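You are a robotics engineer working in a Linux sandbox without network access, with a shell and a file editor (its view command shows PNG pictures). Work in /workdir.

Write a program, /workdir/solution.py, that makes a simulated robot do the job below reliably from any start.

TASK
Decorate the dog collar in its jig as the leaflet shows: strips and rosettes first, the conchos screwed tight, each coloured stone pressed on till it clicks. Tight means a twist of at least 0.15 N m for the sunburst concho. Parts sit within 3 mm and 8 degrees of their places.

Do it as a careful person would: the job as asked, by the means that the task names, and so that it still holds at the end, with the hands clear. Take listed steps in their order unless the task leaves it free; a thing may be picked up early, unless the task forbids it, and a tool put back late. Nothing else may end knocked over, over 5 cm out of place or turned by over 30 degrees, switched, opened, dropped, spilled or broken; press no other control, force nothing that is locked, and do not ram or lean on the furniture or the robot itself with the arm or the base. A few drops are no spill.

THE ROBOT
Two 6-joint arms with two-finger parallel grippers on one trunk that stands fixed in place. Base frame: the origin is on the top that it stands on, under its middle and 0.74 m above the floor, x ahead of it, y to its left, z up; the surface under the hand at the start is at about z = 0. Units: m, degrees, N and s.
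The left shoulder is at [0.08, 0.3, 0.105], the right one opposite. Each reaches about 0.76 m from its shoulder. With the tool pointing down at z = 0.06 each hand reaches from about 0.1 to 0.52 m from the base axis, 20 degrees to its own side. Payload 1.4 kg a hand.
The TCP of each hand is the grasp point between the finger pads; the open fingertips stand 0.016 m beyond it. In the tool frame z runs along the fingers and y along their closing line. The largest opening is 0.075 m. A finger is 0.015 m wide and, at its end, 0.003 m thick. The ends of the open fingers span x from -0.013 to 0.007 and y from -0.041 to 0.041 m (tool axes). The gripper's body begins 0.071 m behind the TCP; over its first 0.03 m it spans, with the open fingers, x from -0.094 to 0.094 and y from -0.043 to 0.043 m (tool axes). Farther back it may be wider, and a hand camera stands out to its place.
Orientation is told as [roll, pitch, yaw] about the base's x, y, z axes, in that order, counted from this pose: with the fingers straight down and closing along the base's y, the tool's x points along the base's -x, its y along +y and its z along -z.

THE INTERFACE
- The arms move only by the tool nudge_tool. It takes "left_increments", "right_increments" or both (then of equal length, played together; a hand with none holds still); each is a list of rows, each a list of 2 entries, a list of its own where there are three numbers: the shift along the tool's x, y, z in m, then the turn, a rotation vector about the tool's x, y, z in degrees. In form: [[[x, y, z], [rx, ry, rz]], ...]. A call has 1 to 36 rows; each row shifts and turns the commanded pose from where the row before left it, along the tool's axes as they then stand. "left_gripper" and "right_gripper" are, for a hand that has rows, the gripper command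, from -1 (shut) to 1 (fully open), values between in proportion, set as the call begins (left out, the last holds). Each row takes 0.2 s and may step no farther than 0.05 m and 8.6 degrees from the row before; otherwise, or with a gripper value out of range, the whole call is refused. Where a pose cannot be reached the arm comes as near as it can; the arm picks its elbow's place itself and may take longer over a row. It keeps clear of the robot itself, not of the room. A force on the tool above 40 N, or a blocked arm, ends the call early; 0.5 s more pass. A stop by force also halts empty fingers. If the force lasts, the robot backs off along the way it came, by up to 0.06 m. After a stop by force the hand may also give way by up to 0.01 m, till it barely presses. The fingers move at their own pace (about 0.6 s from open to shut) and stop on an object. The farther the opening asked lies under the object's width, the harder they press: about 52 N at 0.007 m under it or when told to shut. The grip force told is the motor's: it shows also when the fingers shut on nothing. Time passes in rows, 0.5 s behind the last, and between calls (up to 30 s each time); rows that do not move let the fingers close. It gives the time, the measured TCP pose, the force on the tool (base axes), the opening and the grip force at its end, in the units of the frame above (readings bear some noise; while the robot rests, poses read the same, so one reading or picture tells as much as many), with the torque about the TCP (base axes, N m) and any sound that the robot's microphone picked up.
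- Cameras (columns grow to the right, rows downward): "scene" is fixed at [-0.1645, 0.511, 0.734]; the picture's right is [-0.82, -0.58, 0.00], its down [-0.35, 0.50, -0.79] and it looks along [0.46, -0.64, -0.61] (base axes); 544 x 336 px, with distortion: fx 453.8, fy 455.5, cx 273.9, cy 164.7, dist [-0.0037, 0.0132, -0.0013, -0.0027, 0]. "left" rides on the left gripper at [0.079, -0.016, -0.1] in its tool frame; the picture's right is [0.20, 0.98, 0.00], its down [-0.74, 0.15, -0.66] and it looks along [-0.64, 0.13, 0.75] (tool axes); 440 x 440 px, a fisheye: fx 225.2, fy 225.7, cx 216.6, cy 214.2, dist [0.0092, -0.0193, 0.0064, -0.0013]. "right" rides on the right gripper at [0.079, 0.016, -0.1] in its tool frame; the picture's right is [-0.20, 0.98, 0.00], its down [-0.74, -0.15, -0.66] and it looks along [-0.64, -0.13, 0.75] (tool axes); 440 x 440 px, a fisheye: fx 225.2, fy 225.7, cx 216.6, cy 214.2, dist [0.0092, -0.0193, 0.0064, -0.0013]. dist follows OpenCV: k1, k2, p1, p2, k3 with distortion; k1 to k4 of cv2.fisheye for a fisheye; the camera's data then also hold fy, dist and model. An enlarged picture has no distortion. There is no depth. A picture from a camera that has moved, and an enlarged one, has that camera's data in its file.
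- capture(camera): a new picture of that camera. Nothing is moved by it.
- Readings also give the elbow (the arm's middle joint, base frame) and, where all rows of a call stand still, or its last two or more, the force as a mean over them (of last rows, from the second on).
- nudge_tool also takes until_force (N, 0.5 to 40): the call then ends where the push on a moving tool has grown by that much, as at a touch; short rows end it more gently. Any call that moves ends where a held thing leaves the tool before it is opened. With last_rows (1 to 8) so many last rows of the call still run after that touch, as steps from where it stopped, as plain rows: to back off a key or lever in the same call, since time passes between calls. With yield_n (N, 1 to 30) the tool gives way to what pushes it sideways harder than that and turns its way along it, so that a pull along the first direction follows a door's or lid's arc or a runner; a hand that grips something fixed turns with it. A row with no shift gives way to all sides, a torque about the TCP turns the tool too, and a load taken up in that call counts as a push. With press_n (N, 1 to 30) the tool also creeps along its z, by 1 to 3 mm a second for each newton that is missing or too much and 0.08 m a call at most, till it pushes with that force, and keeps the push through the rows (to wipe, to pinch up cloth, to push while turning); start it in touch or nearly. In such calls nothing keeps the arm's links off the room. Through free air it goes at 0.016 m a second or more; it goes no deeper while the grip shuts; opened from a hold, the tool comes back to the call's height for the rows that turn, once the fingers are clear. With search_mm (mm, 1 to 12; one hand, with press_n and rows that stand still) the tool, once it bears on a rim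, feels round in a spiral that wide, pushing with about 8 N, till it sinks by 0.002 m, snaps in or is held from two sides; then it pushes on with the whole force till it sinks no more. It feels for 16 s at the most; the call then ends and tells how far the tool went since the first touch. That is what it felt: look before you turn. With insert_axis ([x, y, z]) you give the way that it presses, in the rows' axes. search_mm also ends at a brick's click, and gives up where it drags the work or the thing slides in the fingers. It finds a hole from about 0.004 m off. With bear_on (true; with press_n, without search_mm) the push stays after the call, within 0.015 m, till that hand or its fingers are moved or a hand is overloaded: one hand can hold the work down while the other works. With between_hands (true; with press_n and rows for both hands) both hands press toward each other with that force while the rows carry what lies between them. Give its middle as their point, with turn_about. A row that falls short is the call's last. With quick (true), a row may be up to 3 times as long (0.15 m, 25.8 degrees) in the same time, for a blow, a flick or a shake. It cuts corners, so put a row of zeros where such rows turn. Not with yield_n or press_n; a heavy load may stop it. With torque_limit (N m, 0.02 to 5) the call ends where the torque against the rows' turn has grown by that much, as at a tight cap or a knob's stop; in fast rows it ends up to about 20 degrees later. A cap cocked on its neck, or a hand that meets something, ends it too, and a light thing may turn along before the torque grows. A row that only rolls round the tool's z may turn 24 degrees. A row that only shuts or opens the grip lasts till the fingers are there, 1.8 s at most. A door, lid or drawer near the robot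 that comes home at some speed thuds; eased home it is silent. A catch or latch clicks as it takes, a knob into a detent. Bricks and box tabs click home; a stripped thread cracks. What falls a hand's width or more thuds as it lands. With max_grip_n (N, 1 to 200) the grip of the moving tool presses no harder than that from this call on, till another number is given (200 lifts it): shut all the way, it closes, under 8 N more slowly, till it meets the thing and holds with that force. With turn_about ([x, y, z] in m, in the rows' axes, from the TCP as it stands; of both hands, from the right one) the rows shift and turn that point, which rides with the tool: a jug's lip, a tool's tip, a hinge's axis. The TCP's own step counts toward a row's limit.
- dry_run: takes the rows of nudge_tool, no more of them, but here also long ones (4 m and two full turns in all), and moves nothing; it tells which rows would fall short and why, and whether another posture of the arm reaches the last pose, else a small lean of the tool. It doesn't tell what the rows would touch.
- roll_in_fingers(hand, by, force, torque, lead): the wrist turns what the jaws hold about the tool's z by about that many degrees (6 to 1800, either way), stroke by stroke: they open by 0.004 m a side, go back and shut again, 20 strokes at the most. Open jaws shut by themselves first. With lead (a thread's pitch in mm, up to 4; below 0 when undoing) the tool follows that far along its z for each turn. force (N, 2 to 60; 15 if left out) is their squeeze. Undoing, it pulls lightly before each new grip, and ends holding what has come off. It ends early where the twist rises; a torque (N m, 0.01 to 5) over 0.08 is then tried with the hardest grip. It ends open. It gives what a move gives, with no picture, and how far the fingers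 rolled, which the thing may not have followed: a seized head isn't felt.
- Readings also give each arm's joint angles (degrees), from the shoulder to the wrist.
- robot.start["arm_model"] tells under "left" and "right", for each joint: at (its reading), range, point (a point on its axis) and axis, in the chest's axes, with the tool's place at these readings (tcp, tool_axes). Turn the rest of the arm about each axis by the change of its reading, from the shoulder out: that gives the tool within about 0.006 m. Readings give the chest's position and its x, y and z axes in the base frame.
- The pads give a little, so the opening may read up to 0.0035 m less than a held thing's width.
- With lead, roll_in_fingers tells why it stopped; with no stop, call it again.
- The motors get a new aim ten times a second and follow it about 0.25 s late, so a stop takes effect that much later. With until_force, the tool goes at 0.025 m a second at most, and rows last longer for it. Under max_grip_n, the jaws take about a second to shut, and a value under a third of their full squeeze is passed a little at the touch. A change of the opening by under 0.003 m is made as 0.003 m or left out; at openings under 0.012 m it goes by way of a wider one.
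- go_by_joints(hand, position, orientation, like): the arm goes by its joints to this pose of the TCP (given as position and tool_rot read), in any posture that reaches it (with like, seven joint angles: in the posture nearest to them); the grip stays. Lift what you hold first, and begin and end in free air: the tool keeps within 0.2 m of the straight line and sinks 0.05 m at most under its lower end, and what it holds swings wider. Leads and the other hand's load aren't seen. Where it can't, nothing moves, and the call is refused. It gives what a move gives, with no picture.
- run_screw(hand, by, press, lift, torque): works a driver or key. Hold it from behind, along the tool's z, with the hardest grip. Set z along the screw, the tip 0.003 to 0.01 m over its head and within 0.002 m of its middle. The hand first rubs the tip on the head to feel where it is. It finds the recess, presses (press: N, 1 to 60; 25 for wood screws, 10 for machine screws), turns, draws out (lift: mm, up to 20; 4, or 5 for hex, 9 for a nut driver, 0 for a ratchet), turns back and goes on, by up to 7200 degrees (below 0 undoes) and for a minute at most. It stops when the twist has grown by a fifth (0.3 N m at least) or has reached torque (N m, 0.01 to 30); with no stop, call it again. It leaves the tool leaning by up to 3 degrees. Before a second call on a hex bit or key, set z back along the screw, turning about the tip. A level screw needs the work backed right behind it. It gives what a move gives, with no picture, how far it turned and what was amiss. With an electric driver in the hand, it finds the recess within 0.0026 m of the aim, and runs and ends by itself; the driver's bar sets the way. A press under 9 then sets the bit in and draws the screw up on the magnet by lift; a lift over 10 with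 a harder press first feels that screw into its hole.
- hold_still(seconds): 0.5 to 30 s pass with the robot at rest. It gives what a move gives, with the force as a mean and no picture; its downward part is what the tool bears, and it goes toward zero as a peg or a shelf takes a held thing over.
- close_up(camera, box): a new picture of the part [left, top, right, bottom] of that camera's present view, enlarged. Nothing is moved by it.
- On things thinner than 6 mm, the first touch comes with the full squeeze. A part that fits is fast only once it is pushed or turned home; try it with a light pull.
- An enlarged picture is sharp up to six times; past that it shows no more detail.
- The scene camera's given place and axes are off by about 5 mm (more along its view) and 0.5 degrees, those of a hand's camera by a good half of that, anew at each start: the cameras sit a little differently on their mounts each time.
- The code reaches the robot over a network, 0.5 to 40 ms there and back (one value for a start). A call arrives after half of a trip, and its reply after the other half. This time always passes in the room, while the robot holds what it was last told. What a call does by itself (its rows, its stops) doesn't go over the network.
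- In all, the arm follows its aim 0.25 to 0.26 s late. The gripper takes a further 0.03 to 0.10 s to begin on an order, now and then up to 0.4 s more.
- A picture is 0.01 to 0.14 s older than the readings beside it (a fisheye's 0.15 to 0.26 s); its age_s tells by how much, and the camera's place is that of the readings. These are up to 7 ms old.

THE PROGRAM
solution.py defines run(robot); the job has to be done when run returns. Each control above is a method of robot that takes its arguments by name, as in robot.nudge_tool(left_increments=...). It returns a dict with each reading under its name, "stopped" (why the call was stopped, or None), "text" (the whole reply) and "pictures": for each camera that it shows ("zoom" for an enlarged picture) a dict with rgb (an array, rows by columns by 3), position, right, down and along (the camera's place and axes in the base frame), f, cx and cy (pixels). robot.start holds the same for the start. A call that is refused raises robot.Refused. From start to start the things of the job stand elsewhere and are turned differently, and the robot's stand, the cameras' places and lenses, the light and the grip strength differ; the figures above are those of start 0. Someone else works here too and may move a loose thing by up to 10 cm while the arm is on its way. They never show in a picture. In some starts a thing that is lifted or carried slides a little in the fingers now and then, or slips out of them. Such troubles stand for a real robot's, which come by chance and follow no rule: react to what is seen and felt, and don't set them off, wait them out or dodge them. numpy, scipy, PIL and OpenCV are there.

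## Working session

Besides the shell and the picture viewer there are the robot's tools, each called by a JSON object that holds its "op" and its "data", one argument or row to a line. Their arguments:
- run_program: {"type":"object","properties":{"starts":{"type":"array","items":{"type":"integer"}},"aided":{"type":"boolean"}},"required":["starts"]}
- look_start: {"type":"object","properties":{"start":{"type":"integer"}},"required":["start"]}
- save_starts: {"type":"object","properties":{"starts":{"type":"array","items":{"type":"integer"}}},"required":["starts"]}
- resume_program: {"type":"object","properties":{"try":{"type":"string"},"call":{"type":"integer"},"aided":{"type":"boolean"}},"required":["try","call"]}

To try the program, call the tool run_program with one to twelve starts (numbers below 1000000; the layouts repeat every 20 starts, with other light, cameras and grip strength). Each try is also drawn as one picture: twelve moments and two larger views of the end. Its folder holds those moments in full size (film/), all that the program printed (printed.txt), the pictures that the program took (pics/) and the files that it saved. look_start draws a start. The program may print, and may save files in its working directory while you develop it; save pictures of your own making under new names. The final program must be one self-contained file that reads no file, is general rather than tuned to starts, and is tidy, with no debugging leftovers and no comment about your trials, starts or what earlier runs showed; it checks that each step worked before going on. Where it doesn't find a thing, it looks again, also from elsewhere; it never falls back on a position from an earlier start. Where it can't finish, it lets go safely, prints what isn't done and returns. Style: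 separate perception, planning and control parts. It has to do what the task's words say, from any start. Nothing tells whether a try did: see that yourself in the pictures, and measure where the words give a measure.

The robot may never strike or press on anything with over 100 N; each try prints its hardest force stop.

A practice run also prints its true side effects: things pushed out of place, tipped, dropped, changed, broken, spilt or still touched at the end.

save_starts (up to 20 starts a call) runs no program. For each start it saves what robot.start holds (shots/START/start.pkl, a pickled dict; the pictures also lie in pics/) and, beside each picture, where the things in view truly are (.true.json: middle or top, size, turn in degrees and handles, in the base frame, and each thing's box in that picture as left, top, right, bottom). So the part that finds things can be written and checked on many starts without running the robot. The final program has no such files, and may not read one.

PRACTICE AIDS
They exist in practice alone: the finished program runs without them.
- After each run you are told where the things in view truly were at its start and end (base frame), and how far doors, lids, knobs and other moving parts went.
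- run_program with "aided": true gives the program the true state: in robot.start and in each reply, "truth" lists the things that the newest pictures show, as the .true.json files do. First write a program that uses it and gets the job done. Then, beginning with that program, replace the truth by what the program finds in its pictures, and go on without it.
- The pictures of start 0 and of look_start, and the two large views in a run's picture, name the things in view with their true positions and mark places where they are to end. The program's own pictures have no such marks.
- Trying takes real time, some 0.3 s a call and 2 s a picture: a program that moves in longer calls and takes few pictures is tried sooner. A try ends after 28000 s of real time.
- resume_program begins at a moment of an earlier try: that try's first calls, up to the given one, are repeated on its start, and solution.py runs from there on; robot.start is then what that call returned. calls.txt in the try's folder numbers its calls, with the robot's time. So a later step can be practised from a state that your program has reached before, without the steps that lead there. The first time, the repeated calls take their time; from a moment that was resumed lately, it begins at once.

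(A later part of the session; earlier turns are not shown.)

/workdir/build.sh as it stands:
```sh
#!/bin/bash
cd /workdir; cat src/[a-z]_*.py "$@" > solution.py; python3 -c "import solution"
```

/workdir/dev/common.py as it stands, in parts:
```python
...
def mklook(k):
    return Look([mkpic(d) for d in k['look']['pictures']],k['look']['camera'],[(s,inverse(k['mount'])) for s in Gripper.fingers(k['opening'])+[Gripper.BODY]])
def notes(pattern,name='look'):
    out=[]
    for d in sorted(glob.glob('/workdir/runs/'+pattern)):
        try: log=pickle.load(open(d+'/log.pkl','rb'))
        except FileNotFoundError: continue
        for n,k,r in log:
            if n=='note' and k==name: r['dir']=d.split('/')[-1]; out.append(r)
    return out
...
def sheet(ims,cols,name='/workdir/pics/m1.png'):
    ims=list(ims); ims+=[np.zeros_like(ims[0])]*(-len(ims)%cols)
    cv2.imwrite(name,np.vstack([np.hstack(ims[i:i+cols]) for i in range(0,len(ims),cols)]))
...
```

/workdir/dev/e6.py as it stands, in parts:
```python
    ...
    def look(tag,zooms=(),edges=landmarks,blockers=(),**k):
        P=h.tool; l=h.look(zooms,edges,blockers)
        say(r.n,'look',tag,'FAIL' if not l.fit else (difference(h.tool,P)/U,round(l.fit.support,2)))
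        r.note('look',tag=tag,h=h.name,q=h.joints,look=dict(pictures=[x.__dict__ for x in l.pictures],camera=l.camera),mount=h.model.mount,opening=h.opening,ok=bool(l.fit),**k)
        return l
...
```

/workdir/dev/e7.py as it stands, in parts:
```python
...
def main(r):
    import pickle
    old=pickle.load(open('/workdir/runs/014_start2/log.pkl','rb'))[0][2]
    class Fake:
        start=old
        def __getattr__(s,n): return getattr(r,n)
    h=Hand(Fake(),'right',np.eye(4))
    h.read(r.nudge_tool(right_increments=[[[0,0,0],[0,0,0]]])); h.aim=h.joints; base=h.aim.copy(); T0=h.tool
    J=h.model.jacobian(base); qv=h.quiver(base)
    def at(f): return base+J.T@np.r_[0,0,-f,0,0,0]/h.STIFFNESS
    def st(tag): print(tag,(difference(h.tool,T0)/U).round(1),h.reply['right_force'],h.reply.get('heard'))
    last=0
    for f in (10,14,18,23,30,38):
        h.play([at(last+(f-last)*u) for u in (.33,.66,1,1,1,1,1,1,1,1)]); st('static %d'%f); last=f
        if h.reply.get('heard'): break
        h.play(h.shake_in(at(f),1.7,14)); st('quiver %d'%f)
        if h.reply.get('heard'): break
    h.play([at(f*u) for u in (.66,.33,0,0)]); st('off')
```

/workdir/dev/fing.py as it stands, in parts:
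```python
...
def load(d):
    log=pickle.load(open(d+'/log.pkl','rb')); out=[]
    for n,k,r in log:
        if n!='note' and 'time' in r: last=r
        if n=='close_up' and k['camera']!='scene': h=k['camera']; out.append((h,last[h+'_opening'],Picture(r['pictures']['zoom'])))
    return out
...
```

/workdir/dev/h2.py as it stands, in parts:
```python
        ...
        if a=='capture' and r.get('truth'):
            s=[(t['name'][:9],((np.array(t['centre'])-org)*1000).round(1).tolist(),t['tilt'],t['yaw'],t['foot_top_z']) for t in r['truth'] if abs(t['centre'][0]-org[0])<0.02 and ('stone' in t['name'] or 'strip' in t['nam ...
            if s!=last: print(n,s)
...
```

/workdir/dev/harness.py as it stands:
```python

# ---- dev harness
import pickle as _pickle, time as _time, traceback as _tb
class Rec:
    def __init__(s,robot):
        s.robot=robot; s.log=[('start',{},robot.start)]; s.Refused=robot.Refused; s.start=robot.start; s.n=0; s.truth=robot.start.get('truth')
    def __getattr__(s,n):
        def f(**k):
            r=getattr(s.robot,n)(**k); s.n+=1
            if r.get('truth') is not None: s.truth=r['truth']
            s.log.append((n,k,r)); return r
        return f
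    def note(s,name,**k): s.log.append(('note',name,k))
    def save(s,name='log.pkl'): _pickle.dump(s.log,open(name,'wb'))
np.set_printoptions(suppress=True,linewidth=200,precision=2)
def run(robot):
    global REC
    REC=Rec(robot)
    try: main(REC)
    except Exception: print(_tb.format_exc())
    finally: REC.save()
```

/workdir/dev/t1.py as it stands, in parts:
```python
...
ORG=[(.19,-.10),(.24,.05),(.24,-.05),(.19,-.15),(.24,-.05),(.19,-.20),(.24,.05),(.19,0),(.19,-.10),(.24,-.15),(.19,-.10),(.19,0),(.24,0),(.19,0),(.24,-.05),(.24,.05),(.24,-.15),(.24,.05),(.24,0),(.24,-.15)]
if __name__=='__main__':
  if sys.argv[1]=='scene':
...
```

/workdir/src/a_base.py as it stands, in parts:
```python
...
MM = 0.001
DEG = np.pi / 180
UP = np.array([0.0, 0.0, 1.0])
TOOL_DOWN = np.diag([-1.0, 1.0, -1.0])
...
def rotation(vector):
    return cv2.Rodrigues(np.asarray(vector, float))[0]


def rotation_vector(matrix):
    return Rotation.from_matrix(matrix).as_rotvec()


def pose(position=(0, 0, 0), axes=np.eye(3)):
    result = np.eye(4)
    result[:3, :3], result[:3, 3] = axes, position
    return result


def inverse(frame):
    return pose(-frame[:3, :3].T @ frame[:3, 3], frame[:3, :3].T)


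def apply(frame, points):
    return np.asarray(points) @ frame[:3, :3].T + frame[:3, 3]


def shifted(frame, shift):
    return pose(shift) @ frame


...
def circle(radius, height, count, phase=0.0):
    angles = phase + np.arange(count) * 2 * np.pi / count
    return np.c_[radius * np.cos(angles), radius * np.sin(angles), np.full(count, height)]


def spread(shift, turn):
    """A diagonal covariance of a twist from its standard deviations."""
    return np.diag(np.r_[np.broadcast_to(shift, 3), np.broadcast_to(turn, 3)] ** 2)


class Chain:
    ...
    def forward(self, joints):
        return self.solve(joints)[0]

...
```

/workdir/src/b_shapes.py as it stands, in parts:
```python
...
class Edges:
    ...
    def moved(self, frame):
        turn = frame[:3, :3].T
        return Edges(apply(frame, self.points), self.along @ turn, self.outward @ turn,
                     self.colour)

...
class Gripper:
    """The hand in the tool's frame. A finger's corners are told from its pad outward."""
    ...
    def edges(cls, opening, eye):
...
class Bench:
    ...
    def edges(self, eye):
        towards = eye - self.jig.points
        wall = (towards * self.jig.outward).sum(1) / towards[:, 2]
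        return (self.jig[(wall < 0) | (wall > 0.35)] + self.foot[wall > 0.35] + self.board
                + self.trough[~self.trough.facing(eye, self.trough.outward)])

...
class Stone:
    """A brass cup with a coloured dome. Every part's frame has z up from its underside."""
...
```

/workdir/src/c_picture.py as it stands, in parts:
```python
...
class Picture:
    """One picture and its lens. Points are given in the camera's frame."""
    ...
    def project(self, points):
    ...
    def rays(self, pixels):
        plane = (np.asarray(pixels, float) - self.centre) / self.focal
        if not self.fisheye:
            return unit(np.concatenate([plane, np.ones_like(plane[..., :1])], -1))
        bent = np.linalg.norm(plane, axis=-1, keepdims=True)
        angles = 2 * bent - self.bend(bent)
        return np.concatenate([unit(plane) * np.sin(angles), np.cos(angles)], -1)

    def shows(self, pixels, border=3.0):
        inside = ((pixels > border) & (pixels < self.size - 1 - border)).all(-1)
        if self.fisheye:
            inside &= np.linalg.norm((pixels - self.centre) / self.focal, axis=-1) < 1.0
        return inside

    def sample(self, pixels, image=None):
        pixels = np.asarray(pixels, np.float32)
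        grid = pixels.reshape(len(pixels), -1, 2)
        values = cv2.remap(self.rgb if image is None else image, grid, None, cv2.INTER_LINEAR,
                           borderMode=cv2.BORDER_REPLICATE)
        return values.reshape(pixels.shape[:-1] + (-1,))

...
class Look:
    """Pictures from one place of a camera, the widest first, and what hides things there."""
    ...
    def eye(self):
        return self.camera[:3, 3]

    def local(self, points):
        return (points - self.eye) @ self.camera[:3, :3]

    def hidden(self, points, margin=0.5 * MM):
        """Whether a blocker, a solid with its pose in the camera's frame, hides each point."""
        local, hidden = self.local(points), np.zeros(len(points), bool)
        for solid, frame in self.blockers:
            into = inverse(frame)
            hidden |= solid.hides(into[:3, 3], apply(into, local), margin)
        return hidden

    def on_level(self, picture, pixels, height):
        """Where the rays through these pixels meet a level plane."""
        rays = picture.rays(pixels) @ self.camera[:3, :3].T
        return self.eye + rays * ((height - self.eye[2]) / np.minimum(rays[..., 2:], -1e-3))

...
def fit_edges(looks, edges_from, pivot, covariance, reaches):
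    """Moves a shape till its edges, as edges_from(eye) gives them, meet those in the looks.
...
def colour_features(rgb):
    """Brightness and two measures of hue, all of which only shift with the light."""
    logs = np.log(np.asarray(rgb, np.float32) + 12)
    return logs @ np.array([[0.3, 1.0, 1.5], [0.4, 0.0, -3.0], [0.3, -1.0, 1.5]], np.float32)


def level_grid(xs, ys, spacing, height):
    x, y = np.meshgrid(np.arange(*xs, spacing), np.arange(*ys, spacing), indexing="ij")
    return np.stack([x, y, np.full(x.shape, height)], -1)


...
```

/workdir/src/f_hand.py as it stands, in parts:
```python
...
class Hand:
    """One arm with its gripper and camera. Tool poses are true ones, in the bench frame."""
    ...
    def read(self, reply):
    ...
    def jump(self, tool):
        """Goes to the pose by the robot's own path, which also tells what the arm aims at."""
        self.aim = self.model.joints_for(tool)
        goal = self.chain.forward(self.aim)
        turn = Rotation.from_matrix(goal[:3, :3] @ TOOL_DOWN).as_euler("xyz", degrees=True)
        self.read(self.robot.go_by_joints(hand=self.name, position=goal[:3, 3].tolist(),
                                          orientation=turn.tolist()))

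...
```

```bash
cd /workdir; python3 - <<'E'
exec(open('/workdir/dev/common.py').read())
for k in notes('016_start45','dry'): print(k['yaw'],[(x,t[:90]) for x,t in k['res']])
E
```

```text
0 [(0.21, "right hand would fall short: row 1 (row 1: the arm would meet the robot's body; short by 0"), (0.19, "right hand would fall short: row 1 (row 1: the arm would meet the robot's body; short by 0"), (0.17, "right hand would fall short: row 1 (row 1: the arm would meet the robot's body; short by 0"), (0.15, "right hand would fall short: row 1 (row 1: the arm would meet the robot's body; short by 0"), (0.13, "right hand would fall short: row 1 (row 1: the arm would meet the robot's body; short by 0"), (0.11, "right hand would fall short: row 1 (row 1: the arm would meet the robot's body; short by 0")]
30 [(0.21, "right hand would fall short: row 1 (row 1: the arm would meet the robot's body; short by 0"), (0.19, "right hand would fall short: row 1 (row 1: the arm would meet the robot's body; short by 0"), (0.17, "right hand would fall short: row 1 (row 1: the arm would meet the robot's body; short by 0"), (0.15, "right hand would fall short: row 1 (row 1: the arm would meet the robot's body; short by 0"), (0.13, "right hand would fall short: row 1 (row 1: the arm would meet the robot's body; short by 0"), (0.11, "right hand would fall short: row 1 (row 1: the arm would meet the robot's body; short by 0")]
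60 [(0.21, 'every row is in reach'), (0.19, 'every row is in reach'), (0.17, "right hand would fall short: row 1 (row 1: the arm would meet the robot's body; short by 0"), (0.15, "right hand would fall short: row 1 (row 1: the arm would meet the robot's body; short by 0"), (0.13, "right hand would fall short: row 1 (row 1: the arm would meet the robot's body; short by 0"), (0.11, "right hand would fall short: row 1 (row 1: the arm would meet the robot's body; short by 0")]
90 [(0.21, 'every row is in reach'), (0.19, 'every row is in reach'), (0.17, "right hand would fall short: row 1 (row 1: the arm would meet the robot's body; short by 0"), (0.15, "right hand would fall short: row 1 (row 1: the arm would meet the robot's body; short by 0"), (0.13, "right hand would fall short: row 1 (row 1: the arm would meet the robot's body; short by 0"), (0.11, "right hand would fall short: row 1 (row 1: the arm would meet the robot's body; short by 0")]
```

```bash
cd /workdir; python3 - <<'E'
exec(open('/workdir/dev/common.py').read())
for k in notes('016_start45','dry')[::3]:
    for x,t in k['res'][::2]: print(k['yaw'],x,t)
E
cat > dev/e9.py <<'E'
import re
def down(p,yaw=0,pitch=0): return pose(p,rotation(UP*yaw*DEG)@rotation([0,-pitch*DEG,0])@TOOL_DOWN)
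def main(r):
    h=Hand(r,'right',np.eye(4)); h.jump(down([0.33,-0.3,0.1])); T0=h.chain.forward(h.aim)
    def ask(Ts):
        rows=[];last=T0
        for T in Ts:
            s=inverse(last)@T; last=T; rows.append([s[:3,3].tolist(),(rotation_vector(s[:3,:3])/DEG).tolist()])
        return r.dry_run(right_increments=rows)['text']
    out=[]
    for az in (0,-60):
      for z in (0.02,0.045,0.09,0.15):
        for lean in (-20,0,20):
            if az and (lean or z>0.05): continue
            for yaw in (-110,-90,-60,-30,0,30,45,60,75,90,110):
                R=np.arange(0.26,0.09,-0.005); u=np.array([np.cos(az*DEG),np.sin(az*DEG),0])
                Ts=[pose([0.06,-0.3,z]+u*q,rotation(lean*DEG*np.cross(u,UP))@rotation(UP*(yaw+az)*DEG)@TOOL_DOWN) for q in R]
                out.append(('own',az,z,lean,yaw,R,Ts,ask(Ts)))
    for y in (-0.1,-0.04,0.0,0.04):
      for z in (0.02,0.09):
        for yaw in (-30,0,30,60,90,130,180):
            R=np.arange(0.24,0.07,-0.005); Ts=[down([q,y,z],yaw) for q in R]
            out.append(('trunk',y,z,0,yaw,R,Ts,ask(Ts)))
    r.note('map',out=out)
E
./build.sh dev/e9.py dev/harness.py
```

```text
0 0.21 right hand would fall short: row 1 (row 1: the arm would meet the robot's body; short by 0.01 m and 0.0 degrees; no clear posture reaches the last pose from here; it does with the tool turned by [-15.0, 0.0, 0.0] degrees about the base axes)
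0 0.17 right hand would fall short: row 1 (row 1: the arm would meet the robot's body; short by 0.046 m and 0.0 degrees; no clear posture reaches the last pose from here; it does with the tool turned by [-21.0, 21.0, 0.0] degrees about the base axes)
0 0.13 right hand would fall short: row 1 (row 1: the arm would meet the robot's body; short by 0.08 m and 0.0 degrees; no clear posture reaches the last pose from here; it does with the tool turned by [-21.0, 21.0, 0.0] degrees about the base axes)
90 0.21 every row is in reach
90 0.17 right hand would fall short: row 1 (row 1: the arm would meet the robot's body; short by 0.022 m and 14.0 degrees; no clear posture reaches the last pose from here; it does with the tool turned by [-21.0, 21.0, 0.0] degrees about the base axes)
90 0.13 right hand would fall short: row 1 (row 1: the arm would meet the robot's body; short by 0.056 m and 28.0 degrees; no clear posture reaches the last pose from here)
```

{"op": "run_program", "data": {
  "starts": [0],
  "aided": true
}}

```text
start 0: the program ran to its end; ended at 5 s after 211 calls; force stops 0; side effects: none; picture: runs/018_start0/film.png
truly, at the start (base frame, m): leather overlay strip middle [0.34, 0.042, 0.018], turned -87.0 degrees; leather overlay strip middle [0.346, -0.282, 0.018], turned -90.0 degrees; leather rosette middle [0.275, -0.025, 0.018], turned -90.0 degrees; leather rosette middle [0.275, -0.315, 0.018], turned -90.0 degrees; leather rosette middle [0.275, 0.095, 0.018], turned -90.0 degrees; sunburst concho middle [0.257, 0.239, 0.005], turned 98.0 degrees; sunburst concho middle [0.235, -0.425, 0.005], turned -144.0 degrees; sunburst concho middle [0.255, -0.162, 0.013], turned 159.0 degrees; stone stud middle [0.309, -0.374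, 0.006], turned -79.0 degrees; stone stud middle [0.384, -0.301, 0.006], turned -111.0 degrees; stone stud middle [0.285, -0.231, 0.014], turned -171.0 degrees; stone stud middle [0.398, -0.194, 0.006], turned -45.0 degrees; stone stud middle [0.39, -0.012, 0.006], turned 142.0 degrees; stone stud middle [0.315, 0.143, 0.01], turned 160.0 degrees; knurled pommel nut middle [0.315, 0.305, 0.011], turned 90.0 degrees; steel butt ring middle [0.32, 0.38, 0.005], turned -90.0 degrees
truly, at the end (base frame, m): leather overlay strip middle [0.34, 0.042, 0.018], turned -87.0 degrees; leather overlay strip middle [0.346, -0.282, 0.018], turned -90.0 degrees; leather rosette middle [0.275, -0.025, 0.018], turned -90.0 degrees; leather rosette middle [0.275, -0.315, 0.018], turned -90.0 degrees; leather rosette middle [0.275, 0.095, 0.018], turned -90.0 degrees; sunburst concho middle [0.257, 0.239, 0.005], turned 98.0 degrees; sunburst concho middle [0.235, -0.425, 0.005], turned -144.0 degrees; sunburst concho middle [0.255, -0.162, 0.013], turned 159.0 degrees; stone stud middle [0.309, -0.374, 0.006], turned -79.0 degrees; stone stud middle [0.384, -0.301, 0.006], turned -111.0 degrees; stone stud middle [0.285, -0.231, 0.014], turned -171.0 degrees; stone stud middle [0.398, -0.194, 0.006], turned -45.0 degrees; stone stud middle [0.39, -0.012, 0.006], turned 142.0 degrees; stone stud middle [0.315, 0.143, 0.01], turned 160.0 degrees; knurled pommel nut middle [0.315, 0.305, 0.011], turned 90.0 degrees; steel butt ring middle [0.32, 0.38, 0.005], turned -90.0 degrees
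```

```bash
cd /workdir; python3 - <<'E'
exec(open('/workdir/dev/common.py').read())
import re
out=notes('018*','map')[0]['out']
print(out[4][-1][:500]); print(out[0][-1][:300]); print(out[-6][-1][:400])
tab={}
for kind,a,z,lean,yaw,R,Ts,t in out:
    m=re.search(r'row (\d+): ([^;]*)',t)
    tab.setdefault((kind,a,z,lean),[]).append('%4d:%s'%(yaw,'  - ' if not m else '%3d%s'%(R[int(m.group(1))-1]*1000+.5,'b' if 'body' in m.group(2) else '?')))
for k,v in tab.items(): print(k[0],*k[1:],'\t',*v)
E
```

```text
right hand would fall short: row 29, 30, 31, 32, 33, 34 (row 29: the arm would meet the robot's body; short by 0.003 m and 0.0 degrees; no clear posture reaches the last pose from here; it does with the tool turned by [-10.0, 11.0, 4.0] degrees about the base axes)
right hand would fall short: row 31, 32, 33, 34 (row 31: the arm would meet the robot's body; short by 0.004 m and 0.0 degrees; no clear posture reaches the last pose from here; it does with the tool turned by [5.0, 14.0, -2.0] degrees about the base axes)
every row is in reach
own 0 0.02 -20 	 -110:110b  -90:100b  -60:  -   -30:  -     0:120b   30:110b   45:  -    60:  -    75:100b   90:100b  110:110b
own 0 0.02 0 	 -110:135b  -90:125b  -60:110b  -30:100b    0:160b   30:150b   45:120b   60:110b   75:120b   90:120b  110:135b
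own 0 0.02 20 	 -110:145b  -90:130b  -60:120b  -30:145b    0:195b   30:185b   45:160b   60:125b   75:120b   90:125b  110:150b
own 0 0.045 -20 	 -110:110b  -90:100b  -60: 95b  -30:  -     0:105b   30:100b   45:  -    60: 95b   75:100b   90:100b  110:110b
own 0 0.045 0 	 -110:135b  -90:125b  -60:115b  -30:  -     0:150b   30:145b   45:110b   60:115b   75:125b   90:125b  110:135b
own 0 0.045 20 	 -110:150b  -90:145b  -60:135b  -30:130b    0:195b   30:185b   45:155b   60:130b   75:140b   90:140b  110:150b
own 0 0.09 -20 	 -110:105?  -90:105b  -60:100b  -30:  -     0:  -    30:  -    45:  -    60:100b   75:105b   90:105b  110:105?
own 0 0.09 0 	 -110:120b  -90:110b  -60:105b  -30:  -     0:110b   30: 95b   45: 95b   60:105b   75:110b   90:110b  110:120b
own 0 0.09 20 	 -110:150b  -90:140b  -60:125b  -30:  -     0:165b   30:160b   45:125b   60:130b   75:135b   90:135b  110:150b
own 0 0.15 -20 	 -110:260?  -90:260?  -60:260?  -30:260?    0:260?   30:260?   45:260?   60:260?   75:260?   90:260?  110:260?
own 0 0.15 0 	 -110:145?  -90:130?  -60:110?  -30:100?    0: 95?   30:100?   45:105?   60:110?   75:120?   90:130?  110:145?
own 0 0.15 20 	 -110:100?  -90:  -   -60:  -   -30:  -     0:  -    30:  -    45:  -    60:  -    75:  -    90:  -   110:100?
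own -60 0.02 0 	 -110:165b  -90:150b  -60:145b  -30:130b    0:160b   30:150b   45:120b   60:110b   75:120b   90:140b  110:145b
own -60 0.045 0 	 -110:145b  -90:140b  -60:135b  -30:125b    0:150b   30:145b   45:110b   60:115b   75:125b   90:130b  110:135b
trunk -0.1 0.02 0 	  -30:  -     0:  -    30:  -    60:  -    90: 90b  130:  -   180:240?
trunk -0.1 0.09 0 	  -30:  -     0:  -    30:  -    60:  -    90:  -   130:  -   180:240?
trunk -0.04 0.02 0 	  -30: 75b    0: 95b   30: 80b   60: 90b   90:100b  130:135b  180:120b
trunk -0.04 0.09 0 	  -30:  -     0:  -    30:  -    60:  -    90:  -   130:105b  180: 95b
trunk 0.0 0.02 0 	  -30:  -     0:100b   30: 85b   60: 90b   90:100b  130:120b  180:125b
trunk 0.0 0.09 0 	  -30:  -     0: 75b   30:  -    60:  -    90:  -   130: 85b  180: 90b
trunk 0.04 0.02 0 	  -30: 80b    0:  -    30:100b   60:  -    90: 90b  130:100b  180:125b
trunk 0.04 0.09 0 	  -30:  -     0:  -    30: 75b   60:  -    90:  -   130:  -   180: 95b
```

```bash
cd /workdir; python3 - <<'E'
exec(open('/workdir/dev/common.py').read())
import re
out=notes('018*','map')[0]['out']
body=np.array([[x,y,z] for x in np.linspace(-0.094,0.01,8) for y in(-.043,.043) for z in(-.071,-.101)])
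cam=np.array([[0.079,0.016,-0.1]])
fing=np.array([(c+[0,0.0375,0])*[1,s,1] for c in np.vstack([Gripper.END,Gripper.ROOT]) for s in(-1,1)])
for kind,a,z,lean,yaw,R,Ts,t in out:
    m=re.search(r'row (\d+): ([^;]*)',t)
    if not m or 'body' not in m.group(2) or (kind=='own' and (a or yaw in(-110,45,75,110) )) or kind=='trunk' and a!=0: continue
    T=Ts[int(m.group(1))-1]; c=[0.06,-0.3] if kind=='own' else [0,0]; s=''
    for P in (cam,body,fing):
        p=apply(T,P); d=np.linalg.norm(p[:,:2]-c,axis=1); i=d.argmin(); s+='  %3d@%3d'%(d[i]*1000,p[i,2]*1000)
    print(kind,z,lean,yaw,'\t',s)
E
```

```text
own 0.02 -20 -90 	   168@108   84@101   56@ 18
own 0.02 -20 0 	    81@140  141@ 90  115@  6
own 0.02 -20 30 	    76@140  110@ 97   86@ 13
own 0.02 -20 90 	   142@119   84@101   56@ 18
own 0.02 0 -90 	   161@120   82@ 91   60@ 92
own 0.02 0 -60 	   113@120   68@ 91   55@ 92
own 0.02 0 -30 	    66@120   76@ 91   79@ 92
own 0.02 0 0 	    82@120  156@ 91  156@ 92
own 0.02 0 30 	    77@120  124@ 91  122@ 92
own 0.02 0 60 	    82@120   68@ 91   55@ 92
own 0.02 0 90 	   130@120   77@ 91   55@ 92
own 0.02 20 -90 	   136@119   55@100   44@ 65
own 0.02 20 -60 	    98@105   47@100   46@ 66
own 0.02 20 -30 	    75@ 93   88@104   98@ 74
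own 0.02 20 0 	    88@ 86  157@111  167@ 84
own 0.02 20 30 	    83@ 87  126@104  133@ 74
own 0.02 20 60 	    72@ 95   52@100   50@ 66
own 0.02 20 90 	   109@108   50@100   39@ 65
own 0.045 -20 -90 	   168@133   84@126   56@ 43
own 0.045 -20 -60 	   129@147   80@126   55@ 42
own 0.045 -20 0 	    66@165  127@115  101@ 31
own 0.045 -20 30 	    67@165  101@122   77@ 38
own 0.045 -20 60 	    99@157   80@126   55@ 42
own 0.045 -20 90 	   142@144   84@126   56@ 43
own 0.045 0 -90 	   161@145   82@115   60@117
own 0.045 0 -60 	   117@145   73@115   60@117
own 0.045 0 0 	    72@145  146@115  146@117
own 0.045 0 30 	    73@145  119@115  117@117
own 0.045 0 60 	    86@145   73@115   60@117
own 0.045 0 90 	   134@145   82@115   60@117
own 0.045 20 -90 	   148@144   70@125   59@ 90
own 0.045 20 -60 	   108@130   62@125   59@ 91
own 0.045 20 -30 	    66@118   74@129   86@103
own 0.045 20 0 	    88@111  157@136  167@109
own 0.045 20 30 	    83@112  126@129  133@ 99
own 0.045 20 60 	    75@120   57@125   54@ 91
own 0.045 20 90 	   120@133   65@125   54@ 90
own 0.09 -20 -90 	   173@178   89@171   61@ 88
own 0.09 -20 -60 	   134@192   85@171   60@ 87
own 0.09 -20 60 	   103@202   85@171   60@ 87
own 0.09 -20 90 	   147@189   89@171   61@ 88
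own 0.09 0 -90 	   148@190   67@160   45@162
own 0.09 0 -60 	   110@190   64@160   51@162
own 0.09 0 0 	    34@190  108@160  108@162
own 0.09 0 30 	    31@190   72@160   74@162
own 0.09 0 60 	    79@190   64@160   51@162
own 0.09 0 90 	   122@190   67@160   45@162
own 0.09 20 -90 	   144@189   65@170   54@135
own 0.09 20 -60 	   101@175   52@170   50@136
own 0.09 20 0 	    58@156  128@181  138@154
own 0.09 20 30 	    59@157  102@174  111@144
own 0.09 20 60 	    75@165   57@170   54@136
own 0.09 20 90 	   116@178   60@170   49@135
trunk 0.02 0 0 	    26@120   99@ 91   99@ 92
trunk 0.02 0 30 	    27@120   63@ 91   65@ 92
trunk 0.02 0 60 	    70@120   49@ 91   39@ 92
trunk 0.02 0 90 	   115@120   57@ 91   35@ 92
trunk 0.02 0 130 	   173@119   48@ 90   34@ 91
trunk 0.02 0 180 	   204@120   53@ 91   58@ 92
trunk 0.09 0 0 	    16@190   77@160   76@162
trunk 0.09 0 130 	   142@189   22@160   26@161
trunk 0.09 0 180 	   169@190   43@160   38@162
```

```bash
cd /workdir; cat > dev/o3.py <<'E'
exec(open('/workdir/dev/common.py').read())
def ortho(looks,xs,ys,sp,z):
    G=level_grid(xs,ys,sp,z); S=[]
    for l in looks:
        p=l.pictures[0]; px=p.project(l.local(G)); ok=p.shows(px)&~l.hidden(G.reshape(-1,3),0.006).reshape(G.shape[:2]); v=p.sample(px); v[~ok]=np.nan; S.append(v)
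    return S
if __name__=='__main__':
    ims=[]
    for s in sys.argv[1:]:
        N=notes('01[67]_start'+s); S=ortho([mklook(k) for k in N],(-0.14,0.36),(-0.42,0.66),0.0014,0.0)
        m=np.nan_to_num(np.nanmedian(S,0)); im=(255*(m[:,:,::-1]/255)**0.75).astype(np.uint8).copy()
        for x in np.arange(-0.1,0.36,0.05):
            for y in np.arange(-0.4,0.66,0.05): cv2.circle(im,(int((y+.42)/.0014+.5),int((x+.14)/.0014+.5)),2 if abs(x)<1e-6 or abs(y)<1e-6 else 1,(0,255,0),-1)
        cv2.putText(im,s,(5,20),0,0.6,(0,255,255),1); ims.append(im)
    sheet(ims,2)
E
python3 dev/o3.py 40 41 43 45 46 49 56 59 2>/dev/null
```

```text
(no output)
```

View /workdir/pics/m1.png

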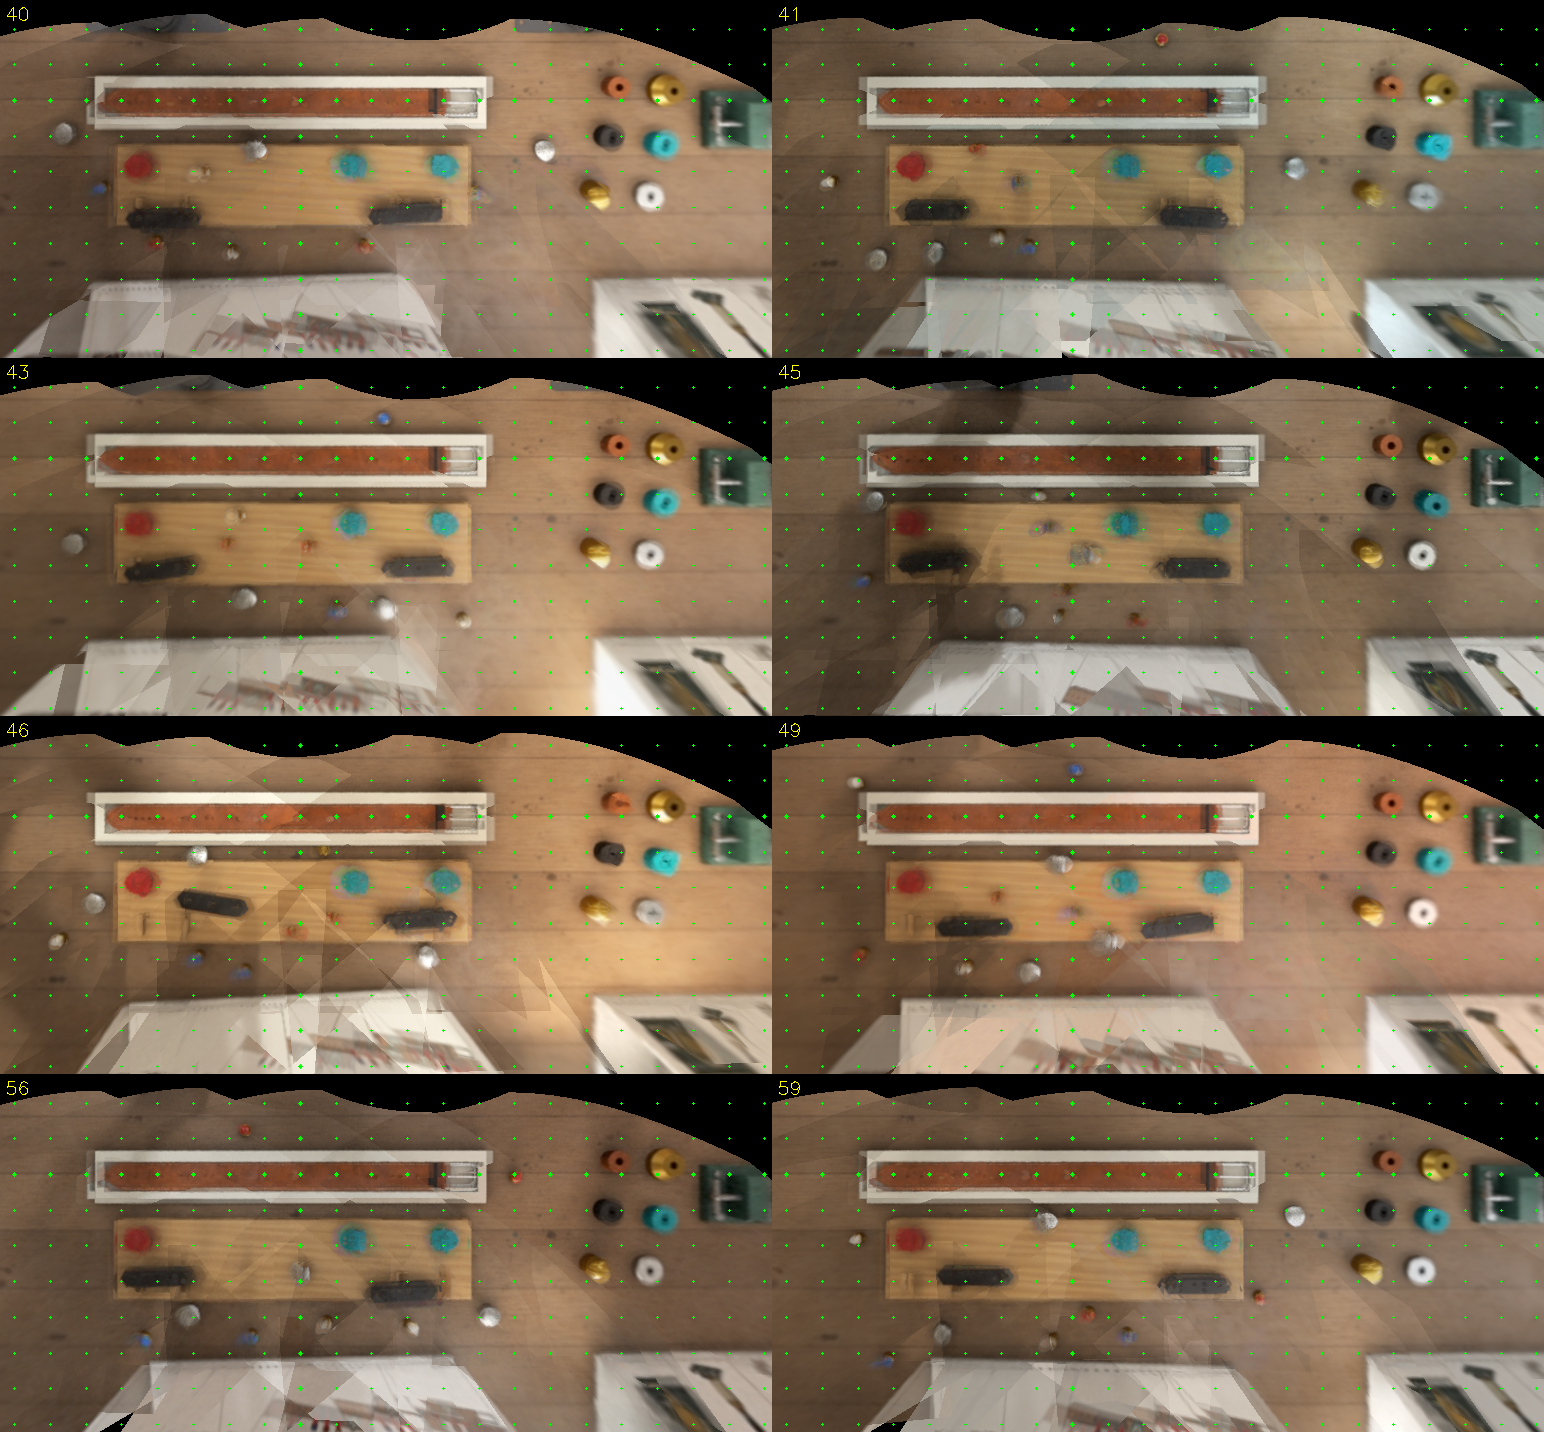

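```bash
cd /workdir; cat > dev/o4.py <<'E'
exec(open('/workdir/dev/common.py').read())
p=Picture(pickle.load(open('/workdir/shots/6/start.pkl','rb'))['pictures']['scene']); l=Look([p],shifted(p.stated_pose,[-0.24,-0.05,0]))
print(l.on_level(p,np.array([[403,572],[207,683],[270,540]])/2.5,0)/MM)
for px,y in (((45,363),0.41),((282,345),0.185)):
    ray=p.rays(np.array(px)/2.5)@l.camera[:3,:3].T; print((l.eye+ray*(y-l.eye[1])/ray[1])/MM)
ims=[]
def patch(k,c,z,r=0.05):
    l=mklook(k); G=level_grid((c[0]-r,c[0]+r),(c[1]-r,c[1]+r),2*r/400,z)[:400,:400]; out=None
    for p in sorted(l.pictures,key=lambda p:p.focal[0]):
        px=p.project(l.local(G)); v=p.sample(px)
        if out is None: out=v
        else: ok=p.shows(px); out[ok]=v[ok]
    im=(255*(out[:,:,::-1]/255)**0.75).astype(np.uint8).copy()
    for i in range(0,400,40):
        for j in range(0,400,40): cv2.circle(im,(i,j),2 if i==200 or j==200 else 1,(0,255,0),-1)
    return im
for s in ('46','47','50','54'):
    N=notes('01[67]_start'+s); ims.append(patch(N[0],(0.145,-0.185),0.016))
for s in ('42','49','52','56'):
    N=notes('01[67]_start'+s); ims.append(patch([k for k in N if k['view']==(0.13,0.24)][0],(0.145,0.165),0.016))
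N=notes('014_start2')
for i,k in enumerate(N):
    if k['tag'] in('over','pre') and len(ims)<12 and i>24: ims.append(patch(k,(0.085,-0.215),0.016))
sheet(ims,4)
E
python3 dev/o4.py
```

```text
[[241.66 178.17   0.  ]
 [246.34 413.44   0.  ]
 [418.62 195.01   0.  ]]
[399.77 410.   261.89]
[372.8  185.   224.08]
```

View /workdir/pics/m1.png

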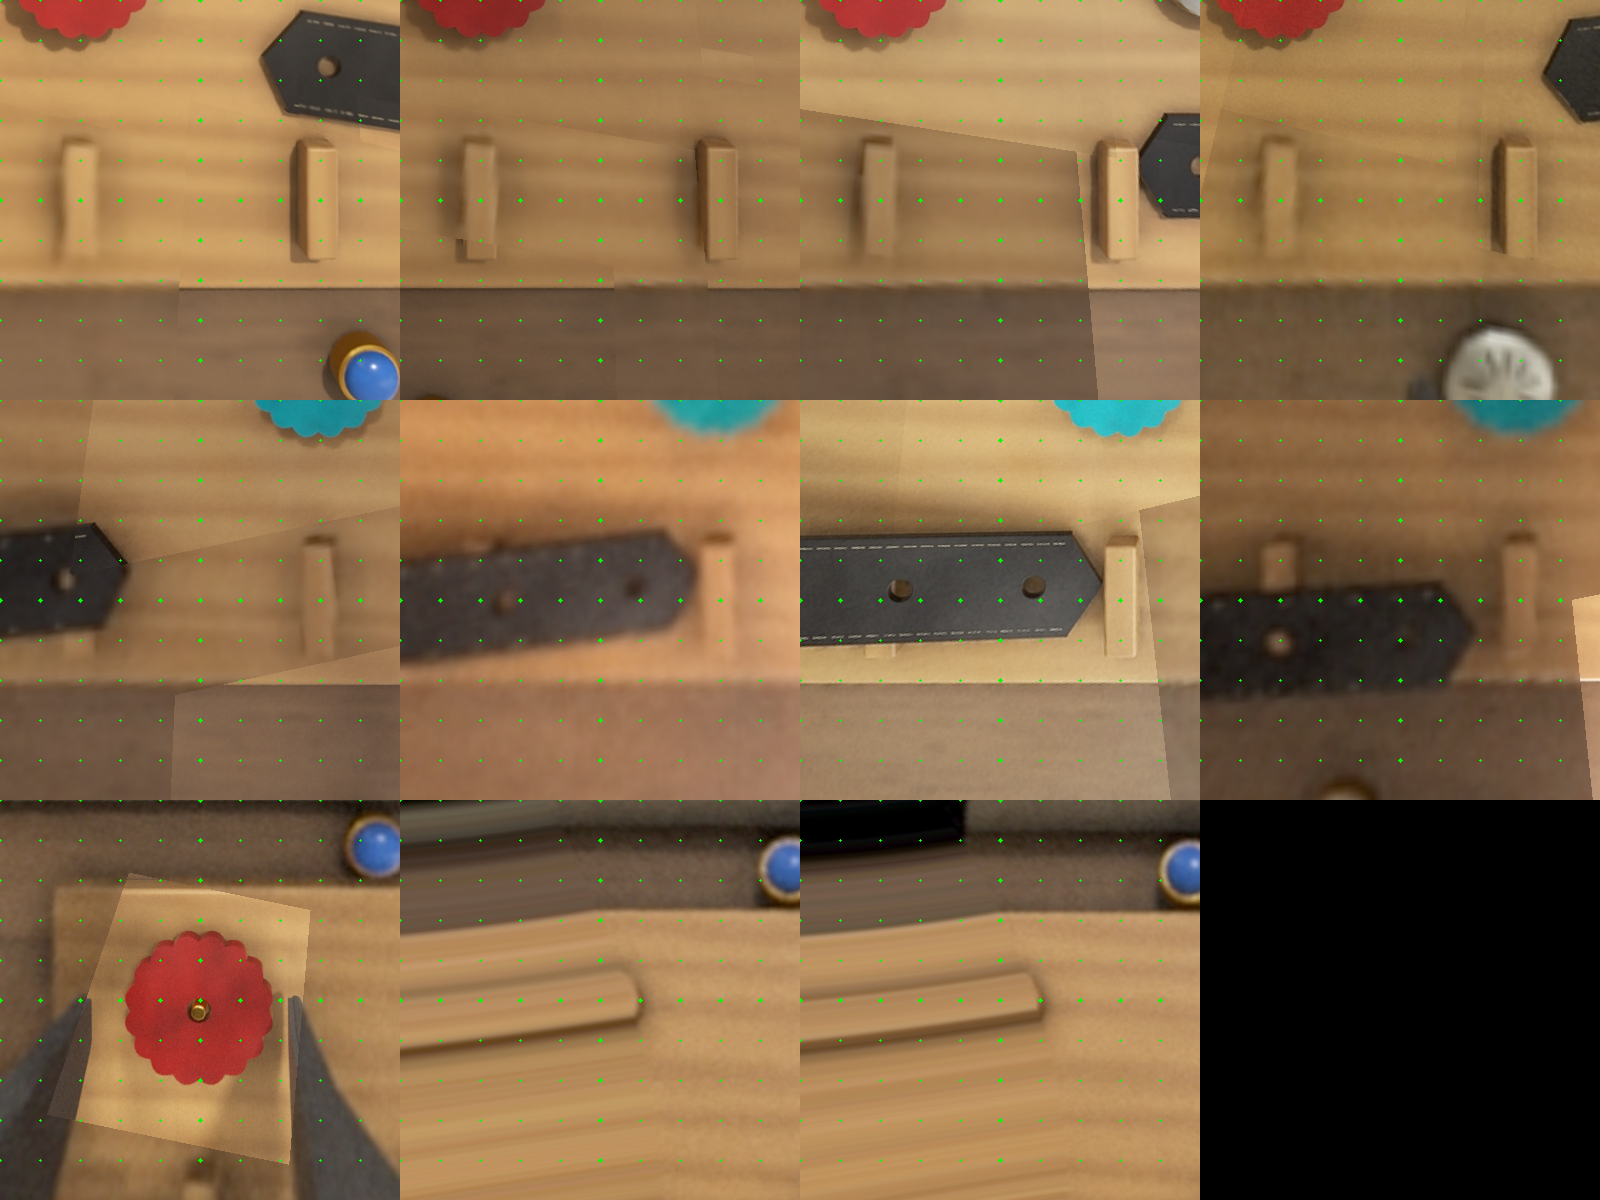

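```bash
cd /workdir; cat > dev/d1.py <<'E'
exec(open('/workdir/dev/common.py').read())
from scipy.ndimage import median_filter, maximum_filter, gaussian_filter
KINDS={'stone stud':'stone','sunburst concho':'concho','leather rosette':'rosette','leather overlay strip':'strip'}
def salience(look,W=(0.5,1.0,0.6)):
    spacing,picture=2*MM,look.pictures[0]
    grid=level_grid((-0.14,0.29),(-0.44,0.38),spacing,0.012)
    pixels=picture.project(look.local(grid))
    shown=picture.shows(pixels)&~look.hidden(grid.reshape(-1,3),4*MM).reshape(grid.shape[:2])&(np.linalg.norm(grid-look.eye,axis=-1)<0.42)
    view=colour_features(picture.sample(pixels))*np.float32(W)
    odd=np.zeros_like(view)
    for row,seen,out in zip(view,shown,odd):
        if seen.sum()>20: out[seen]=row[seen]-median_filter(row[seen],(45,1),mode='mirror')
    score=np.linalg.norm(gaussian_filter(odd,(1.3,1.3,0)),axis=-1)
    return grid,score,shown,view
if __name__=='__main__':
    ims=[]
    for k in notes('016_start46')[0:8:3]+notes('017_start53')[1:8:3]+notes('016_start41')[2:8:3]:
        l=mklook(k); t=time.time(); g,s,shown,v=salience(l); t=time.time()-t
        a=l.pictures[0].sample(l.pictures[0].project(l.local(g)))*shown[...,None]
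        ims+=[a[:,:,::-1].astype(np.uint8),cv2.applyColorMap(np.clip(s*255,0,255).astype(np.uint8),cv2.COLORMAP_INFERNO)]
    print(t); sheet(ims,4)
E
python3 dev/d1.py
```

```text
0.23980045318603516
```

View /workdir/pics/m1.png

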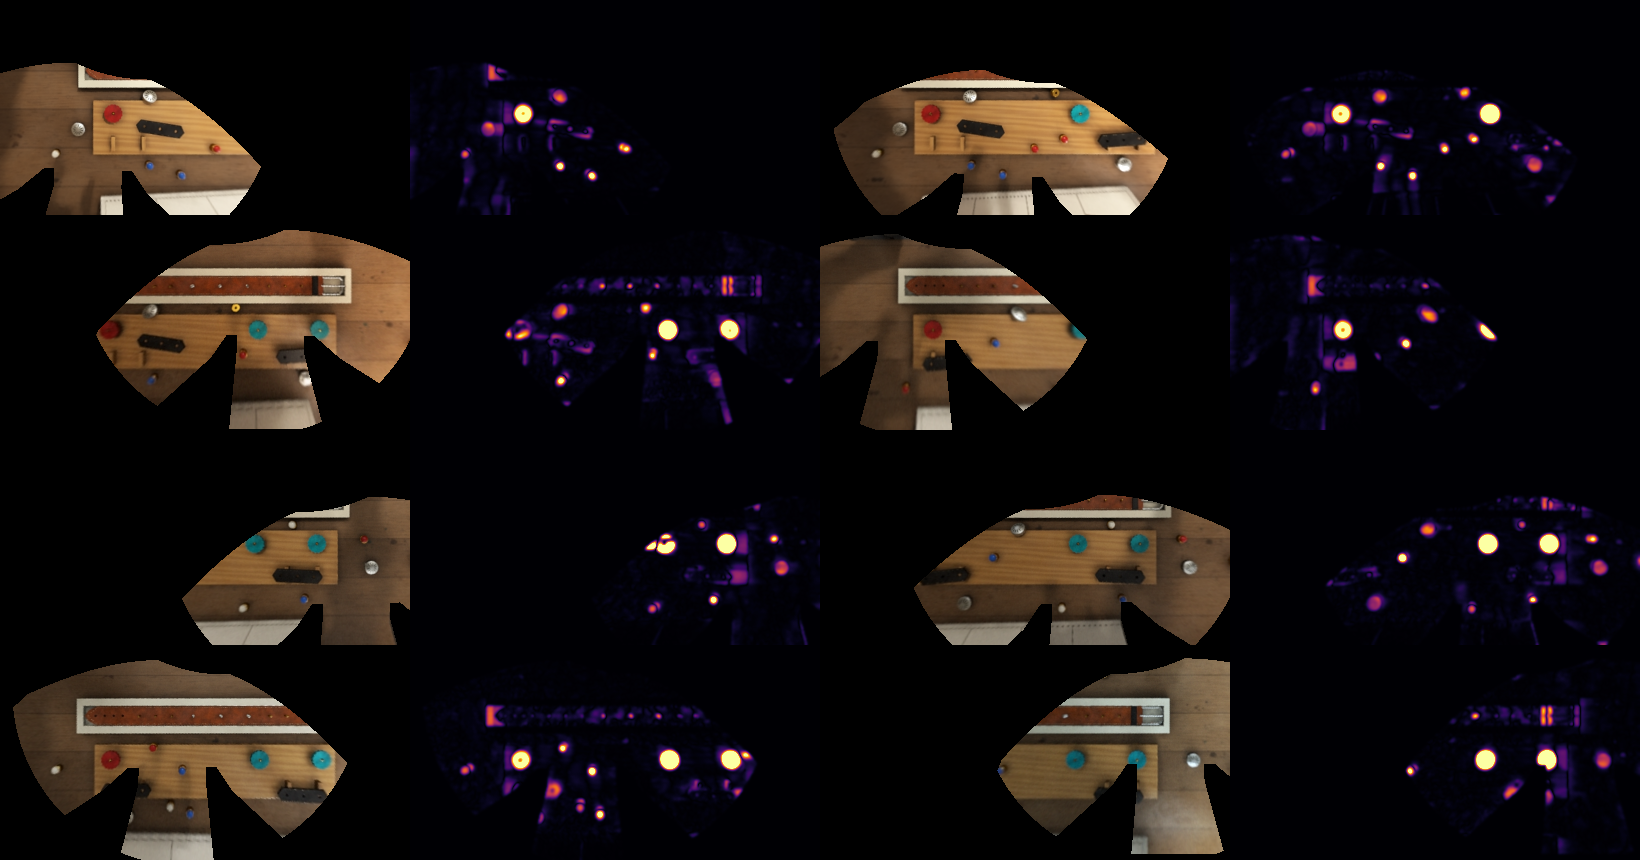

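```bash
cd /workdir; cat > dev/d2.py <<'E'
exec(open('/workdir/dev/common.py').read())
KINDS={'stone stud':'stone','sunburst concho':'concho','leather rosette':'rosette','leather overlay strip':'strip'}
def fit_part(looks, shape, frame, covariance, reaches):
    pivot = apply(frame, shape.HEIGHT / 2 * UP)
    fit = fit_edges(looks, lambda eye: shape.edges(apply(inverse(frame), eye)).moved(frame), pivot, covariance, np.array(reaches)*MM)
    return fit.motion @ frame, fit
S={}
def add(n,l,i,P):
    p=l.pictures[i]; P=P[~l.hidden(P,0.004)]; px=p.project(l.local(P)); px=px[p.shows(px)]
    if len(px)>3: S.setdefault(n,[]).append(np.median(colour_features(p.sample(px)),0))
for k in notes('01[67]*'):
    l=mklook(k); org=k['org']
    add('jig',l,0,np.array([[x,y,0.0166] for x in(-.027,.027) for y in np.arange(-.25,.25,.02)]))
    add('board',l,0,np.array([[0.11,y,0.008] for y in np.arange(-.25,.23,.02)]))
    add('table',l,0,np.array([[x,y,0.0] for x in(-.06,.19) for y in np.arange(-.25,.23,.02)]))
    add('collar',l,0,np.array([[0.009,y,0.014] for y in np.arange(-.22,.15,.02)]))
    for i,t in enumerate(k['zoomed']):
        if t['tilt']>3: continue
        c=np.array(t['centre'])-org; kind=KINDS[t['name']]; F=pose([c[0],c[1],t['foot_top_z'][0]]); li=Look([l.pictures[i+1]],l.camera,l.blockers)
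        if kind=='stone':
            f=colour_features(li.pictures[0].sample(li.pictures[0].project(l.local(apply(F,circle(.002,.0115,8)))))).mean(0)
            col='blue' if f[1]<-0.4 else 'red' if f[2]>0.8 else 'white'
            F,fit=fit_part([li],Stone(col),F,spread([2*MM,2*MM,0.3*MM],0.3*DEG),(3,2,1,.5,.3))
            add(col,l,i+1,apply(F,circle(.004,.011,12))); add('wide '+col,l,0,apply(F,circle(.002,.0115,12)))
            R=circle(.008,.004,24); R=R[((apply(inverse(F),l.eye)-R)*R*[1,1,0]).sum(1)>0.0004]; add('brass wall',l,i+1,apply(F,R)); add('brass top',l,i+1,apply(F,circle(.0075,.0075,24)))
        elif kind=='concho': add('silver',l,i+1,apply(F,circle(.008,.010,25))); add('wide silver',l,0,apply(F,circle(.007,.010,25)))
        elif kind=='rosette': add('ros red' if c[1]<0 else 'teal',l,i+1,apply(F,circle(.01,.003,25)))
        else: add('black',l,0,apply(F,circle(.007,.003,25)))
for n,v in S.items(): v=np.array(v); print('%-12s'%n,len(v),*[np.percentile(v[:,j],[0,5,50,95,100]) for j in range(3)])
E
python3 dev/d2.py
```

```text
jig          156 [4.92 5.03 5.23 5.43 5.52] [0.01 0.09 0.17 0.27 0.31] [-0.23 -0.18 -0.1  -0.02  0.02]
board        160 [4.29 4.4  4.66 4.92 5.06] [0.59 0.66 0.78 0.91 1.02] [-0.42 -0.34 -0.24 -0.14 -0.07]
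table        160 [3.92 4.04 4.3  4.6  4.74] [0.4  0.47 0.59 0.69 0.81] [-0.19 -0.14 -0.04  0.04  0.07]
black        34 [3.36 3.44 3.65 3.99 4.22] [0.   0.04 0.14 0.23 0.27] [-0.13 -0.1  -0.01  0.06  0.12]
ros red      20 [3.87 3.88 4.18 4.25 4.29] [1.28 1.29 1.37 1.46 1.5 ] [1.62 1.65 1.75 1.85 1.86]
silver       49 [4.63 4.72 5.01 5.35 5.46] [-0.09  0.04  0.13  0.28  0.35] [-0.23 -0.15 -0.07  0.    0.01]
wide silver  49 [4.41 4.56 4.9  5.22 5.33] [-0.07  0.02  0.12  0.28  0.34] [-0.21 -0.15 -0.06  0.01  0.02]
blue         33 [4.32 4.37 4.66 4.85 4.91] [-1.36 -1.31 -1.17 -1.02 -0.99] [-0.26 -0.11  0.02  0.12  0.14]
wide blue    33 [4.06 4.25 4.56 4.87 4.99] [-1.33 -1.26 -1.01 -0.48 -0.4 ] [-0.03  0.01  0.18  0.3   0.31]
brass wall   84 [3.48 3.54 3.82 4.2  4.28] [1.1  1.18 1.51 1.91 2.  ] [-1.23 -1.03 -0.68 -0.39 -0.21]
brass top    93 [4.13 4.28 4.68 5.07 5.23] [0.29 0.61 1.12 1.3  1.43] [-1.07 -0.96 -0.77 -0.3  -0.05]
white        32 [5.13 5.17 5.36 5.5  5.51] [0.01 0.02 0.11 0.2  0.21] [-0.18 -0.14 -0.06  0.01  0.02]
wide white   32 [5.04 5.13 5.27 5.41 5.43] [0.04 0.07 0.13 0.22 0.26] [-0.17 -0.13 -0.05  0.01  0.02]
collar       123 [3.68 3.86 4.11 4.36 4.5 ] [0.78 0.9  1.08 1.21 1.3 ] [0.13 0.19 0.28 0.37 0.41]
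teal         40 [4.38 4.4  4.68 5.02 5.06] [-1.79 -1.57 -1.36 -0.85 -0.62] [-2.5  -2.33 -1.95 -1.16 -0.94]
red          28 [3.96 4.02 4.38 4.65 4.92] [0.76 1.09 1.38 1.53 1.55] [1.   1.43 1.76 1.88 1.95]
wide red     28 [3.84 3.94 4.23 4.76 4.88] [0.56 0.77 1.18 1.45 1.52] [0.68 0.93 1.53 1.85 1.88]
```

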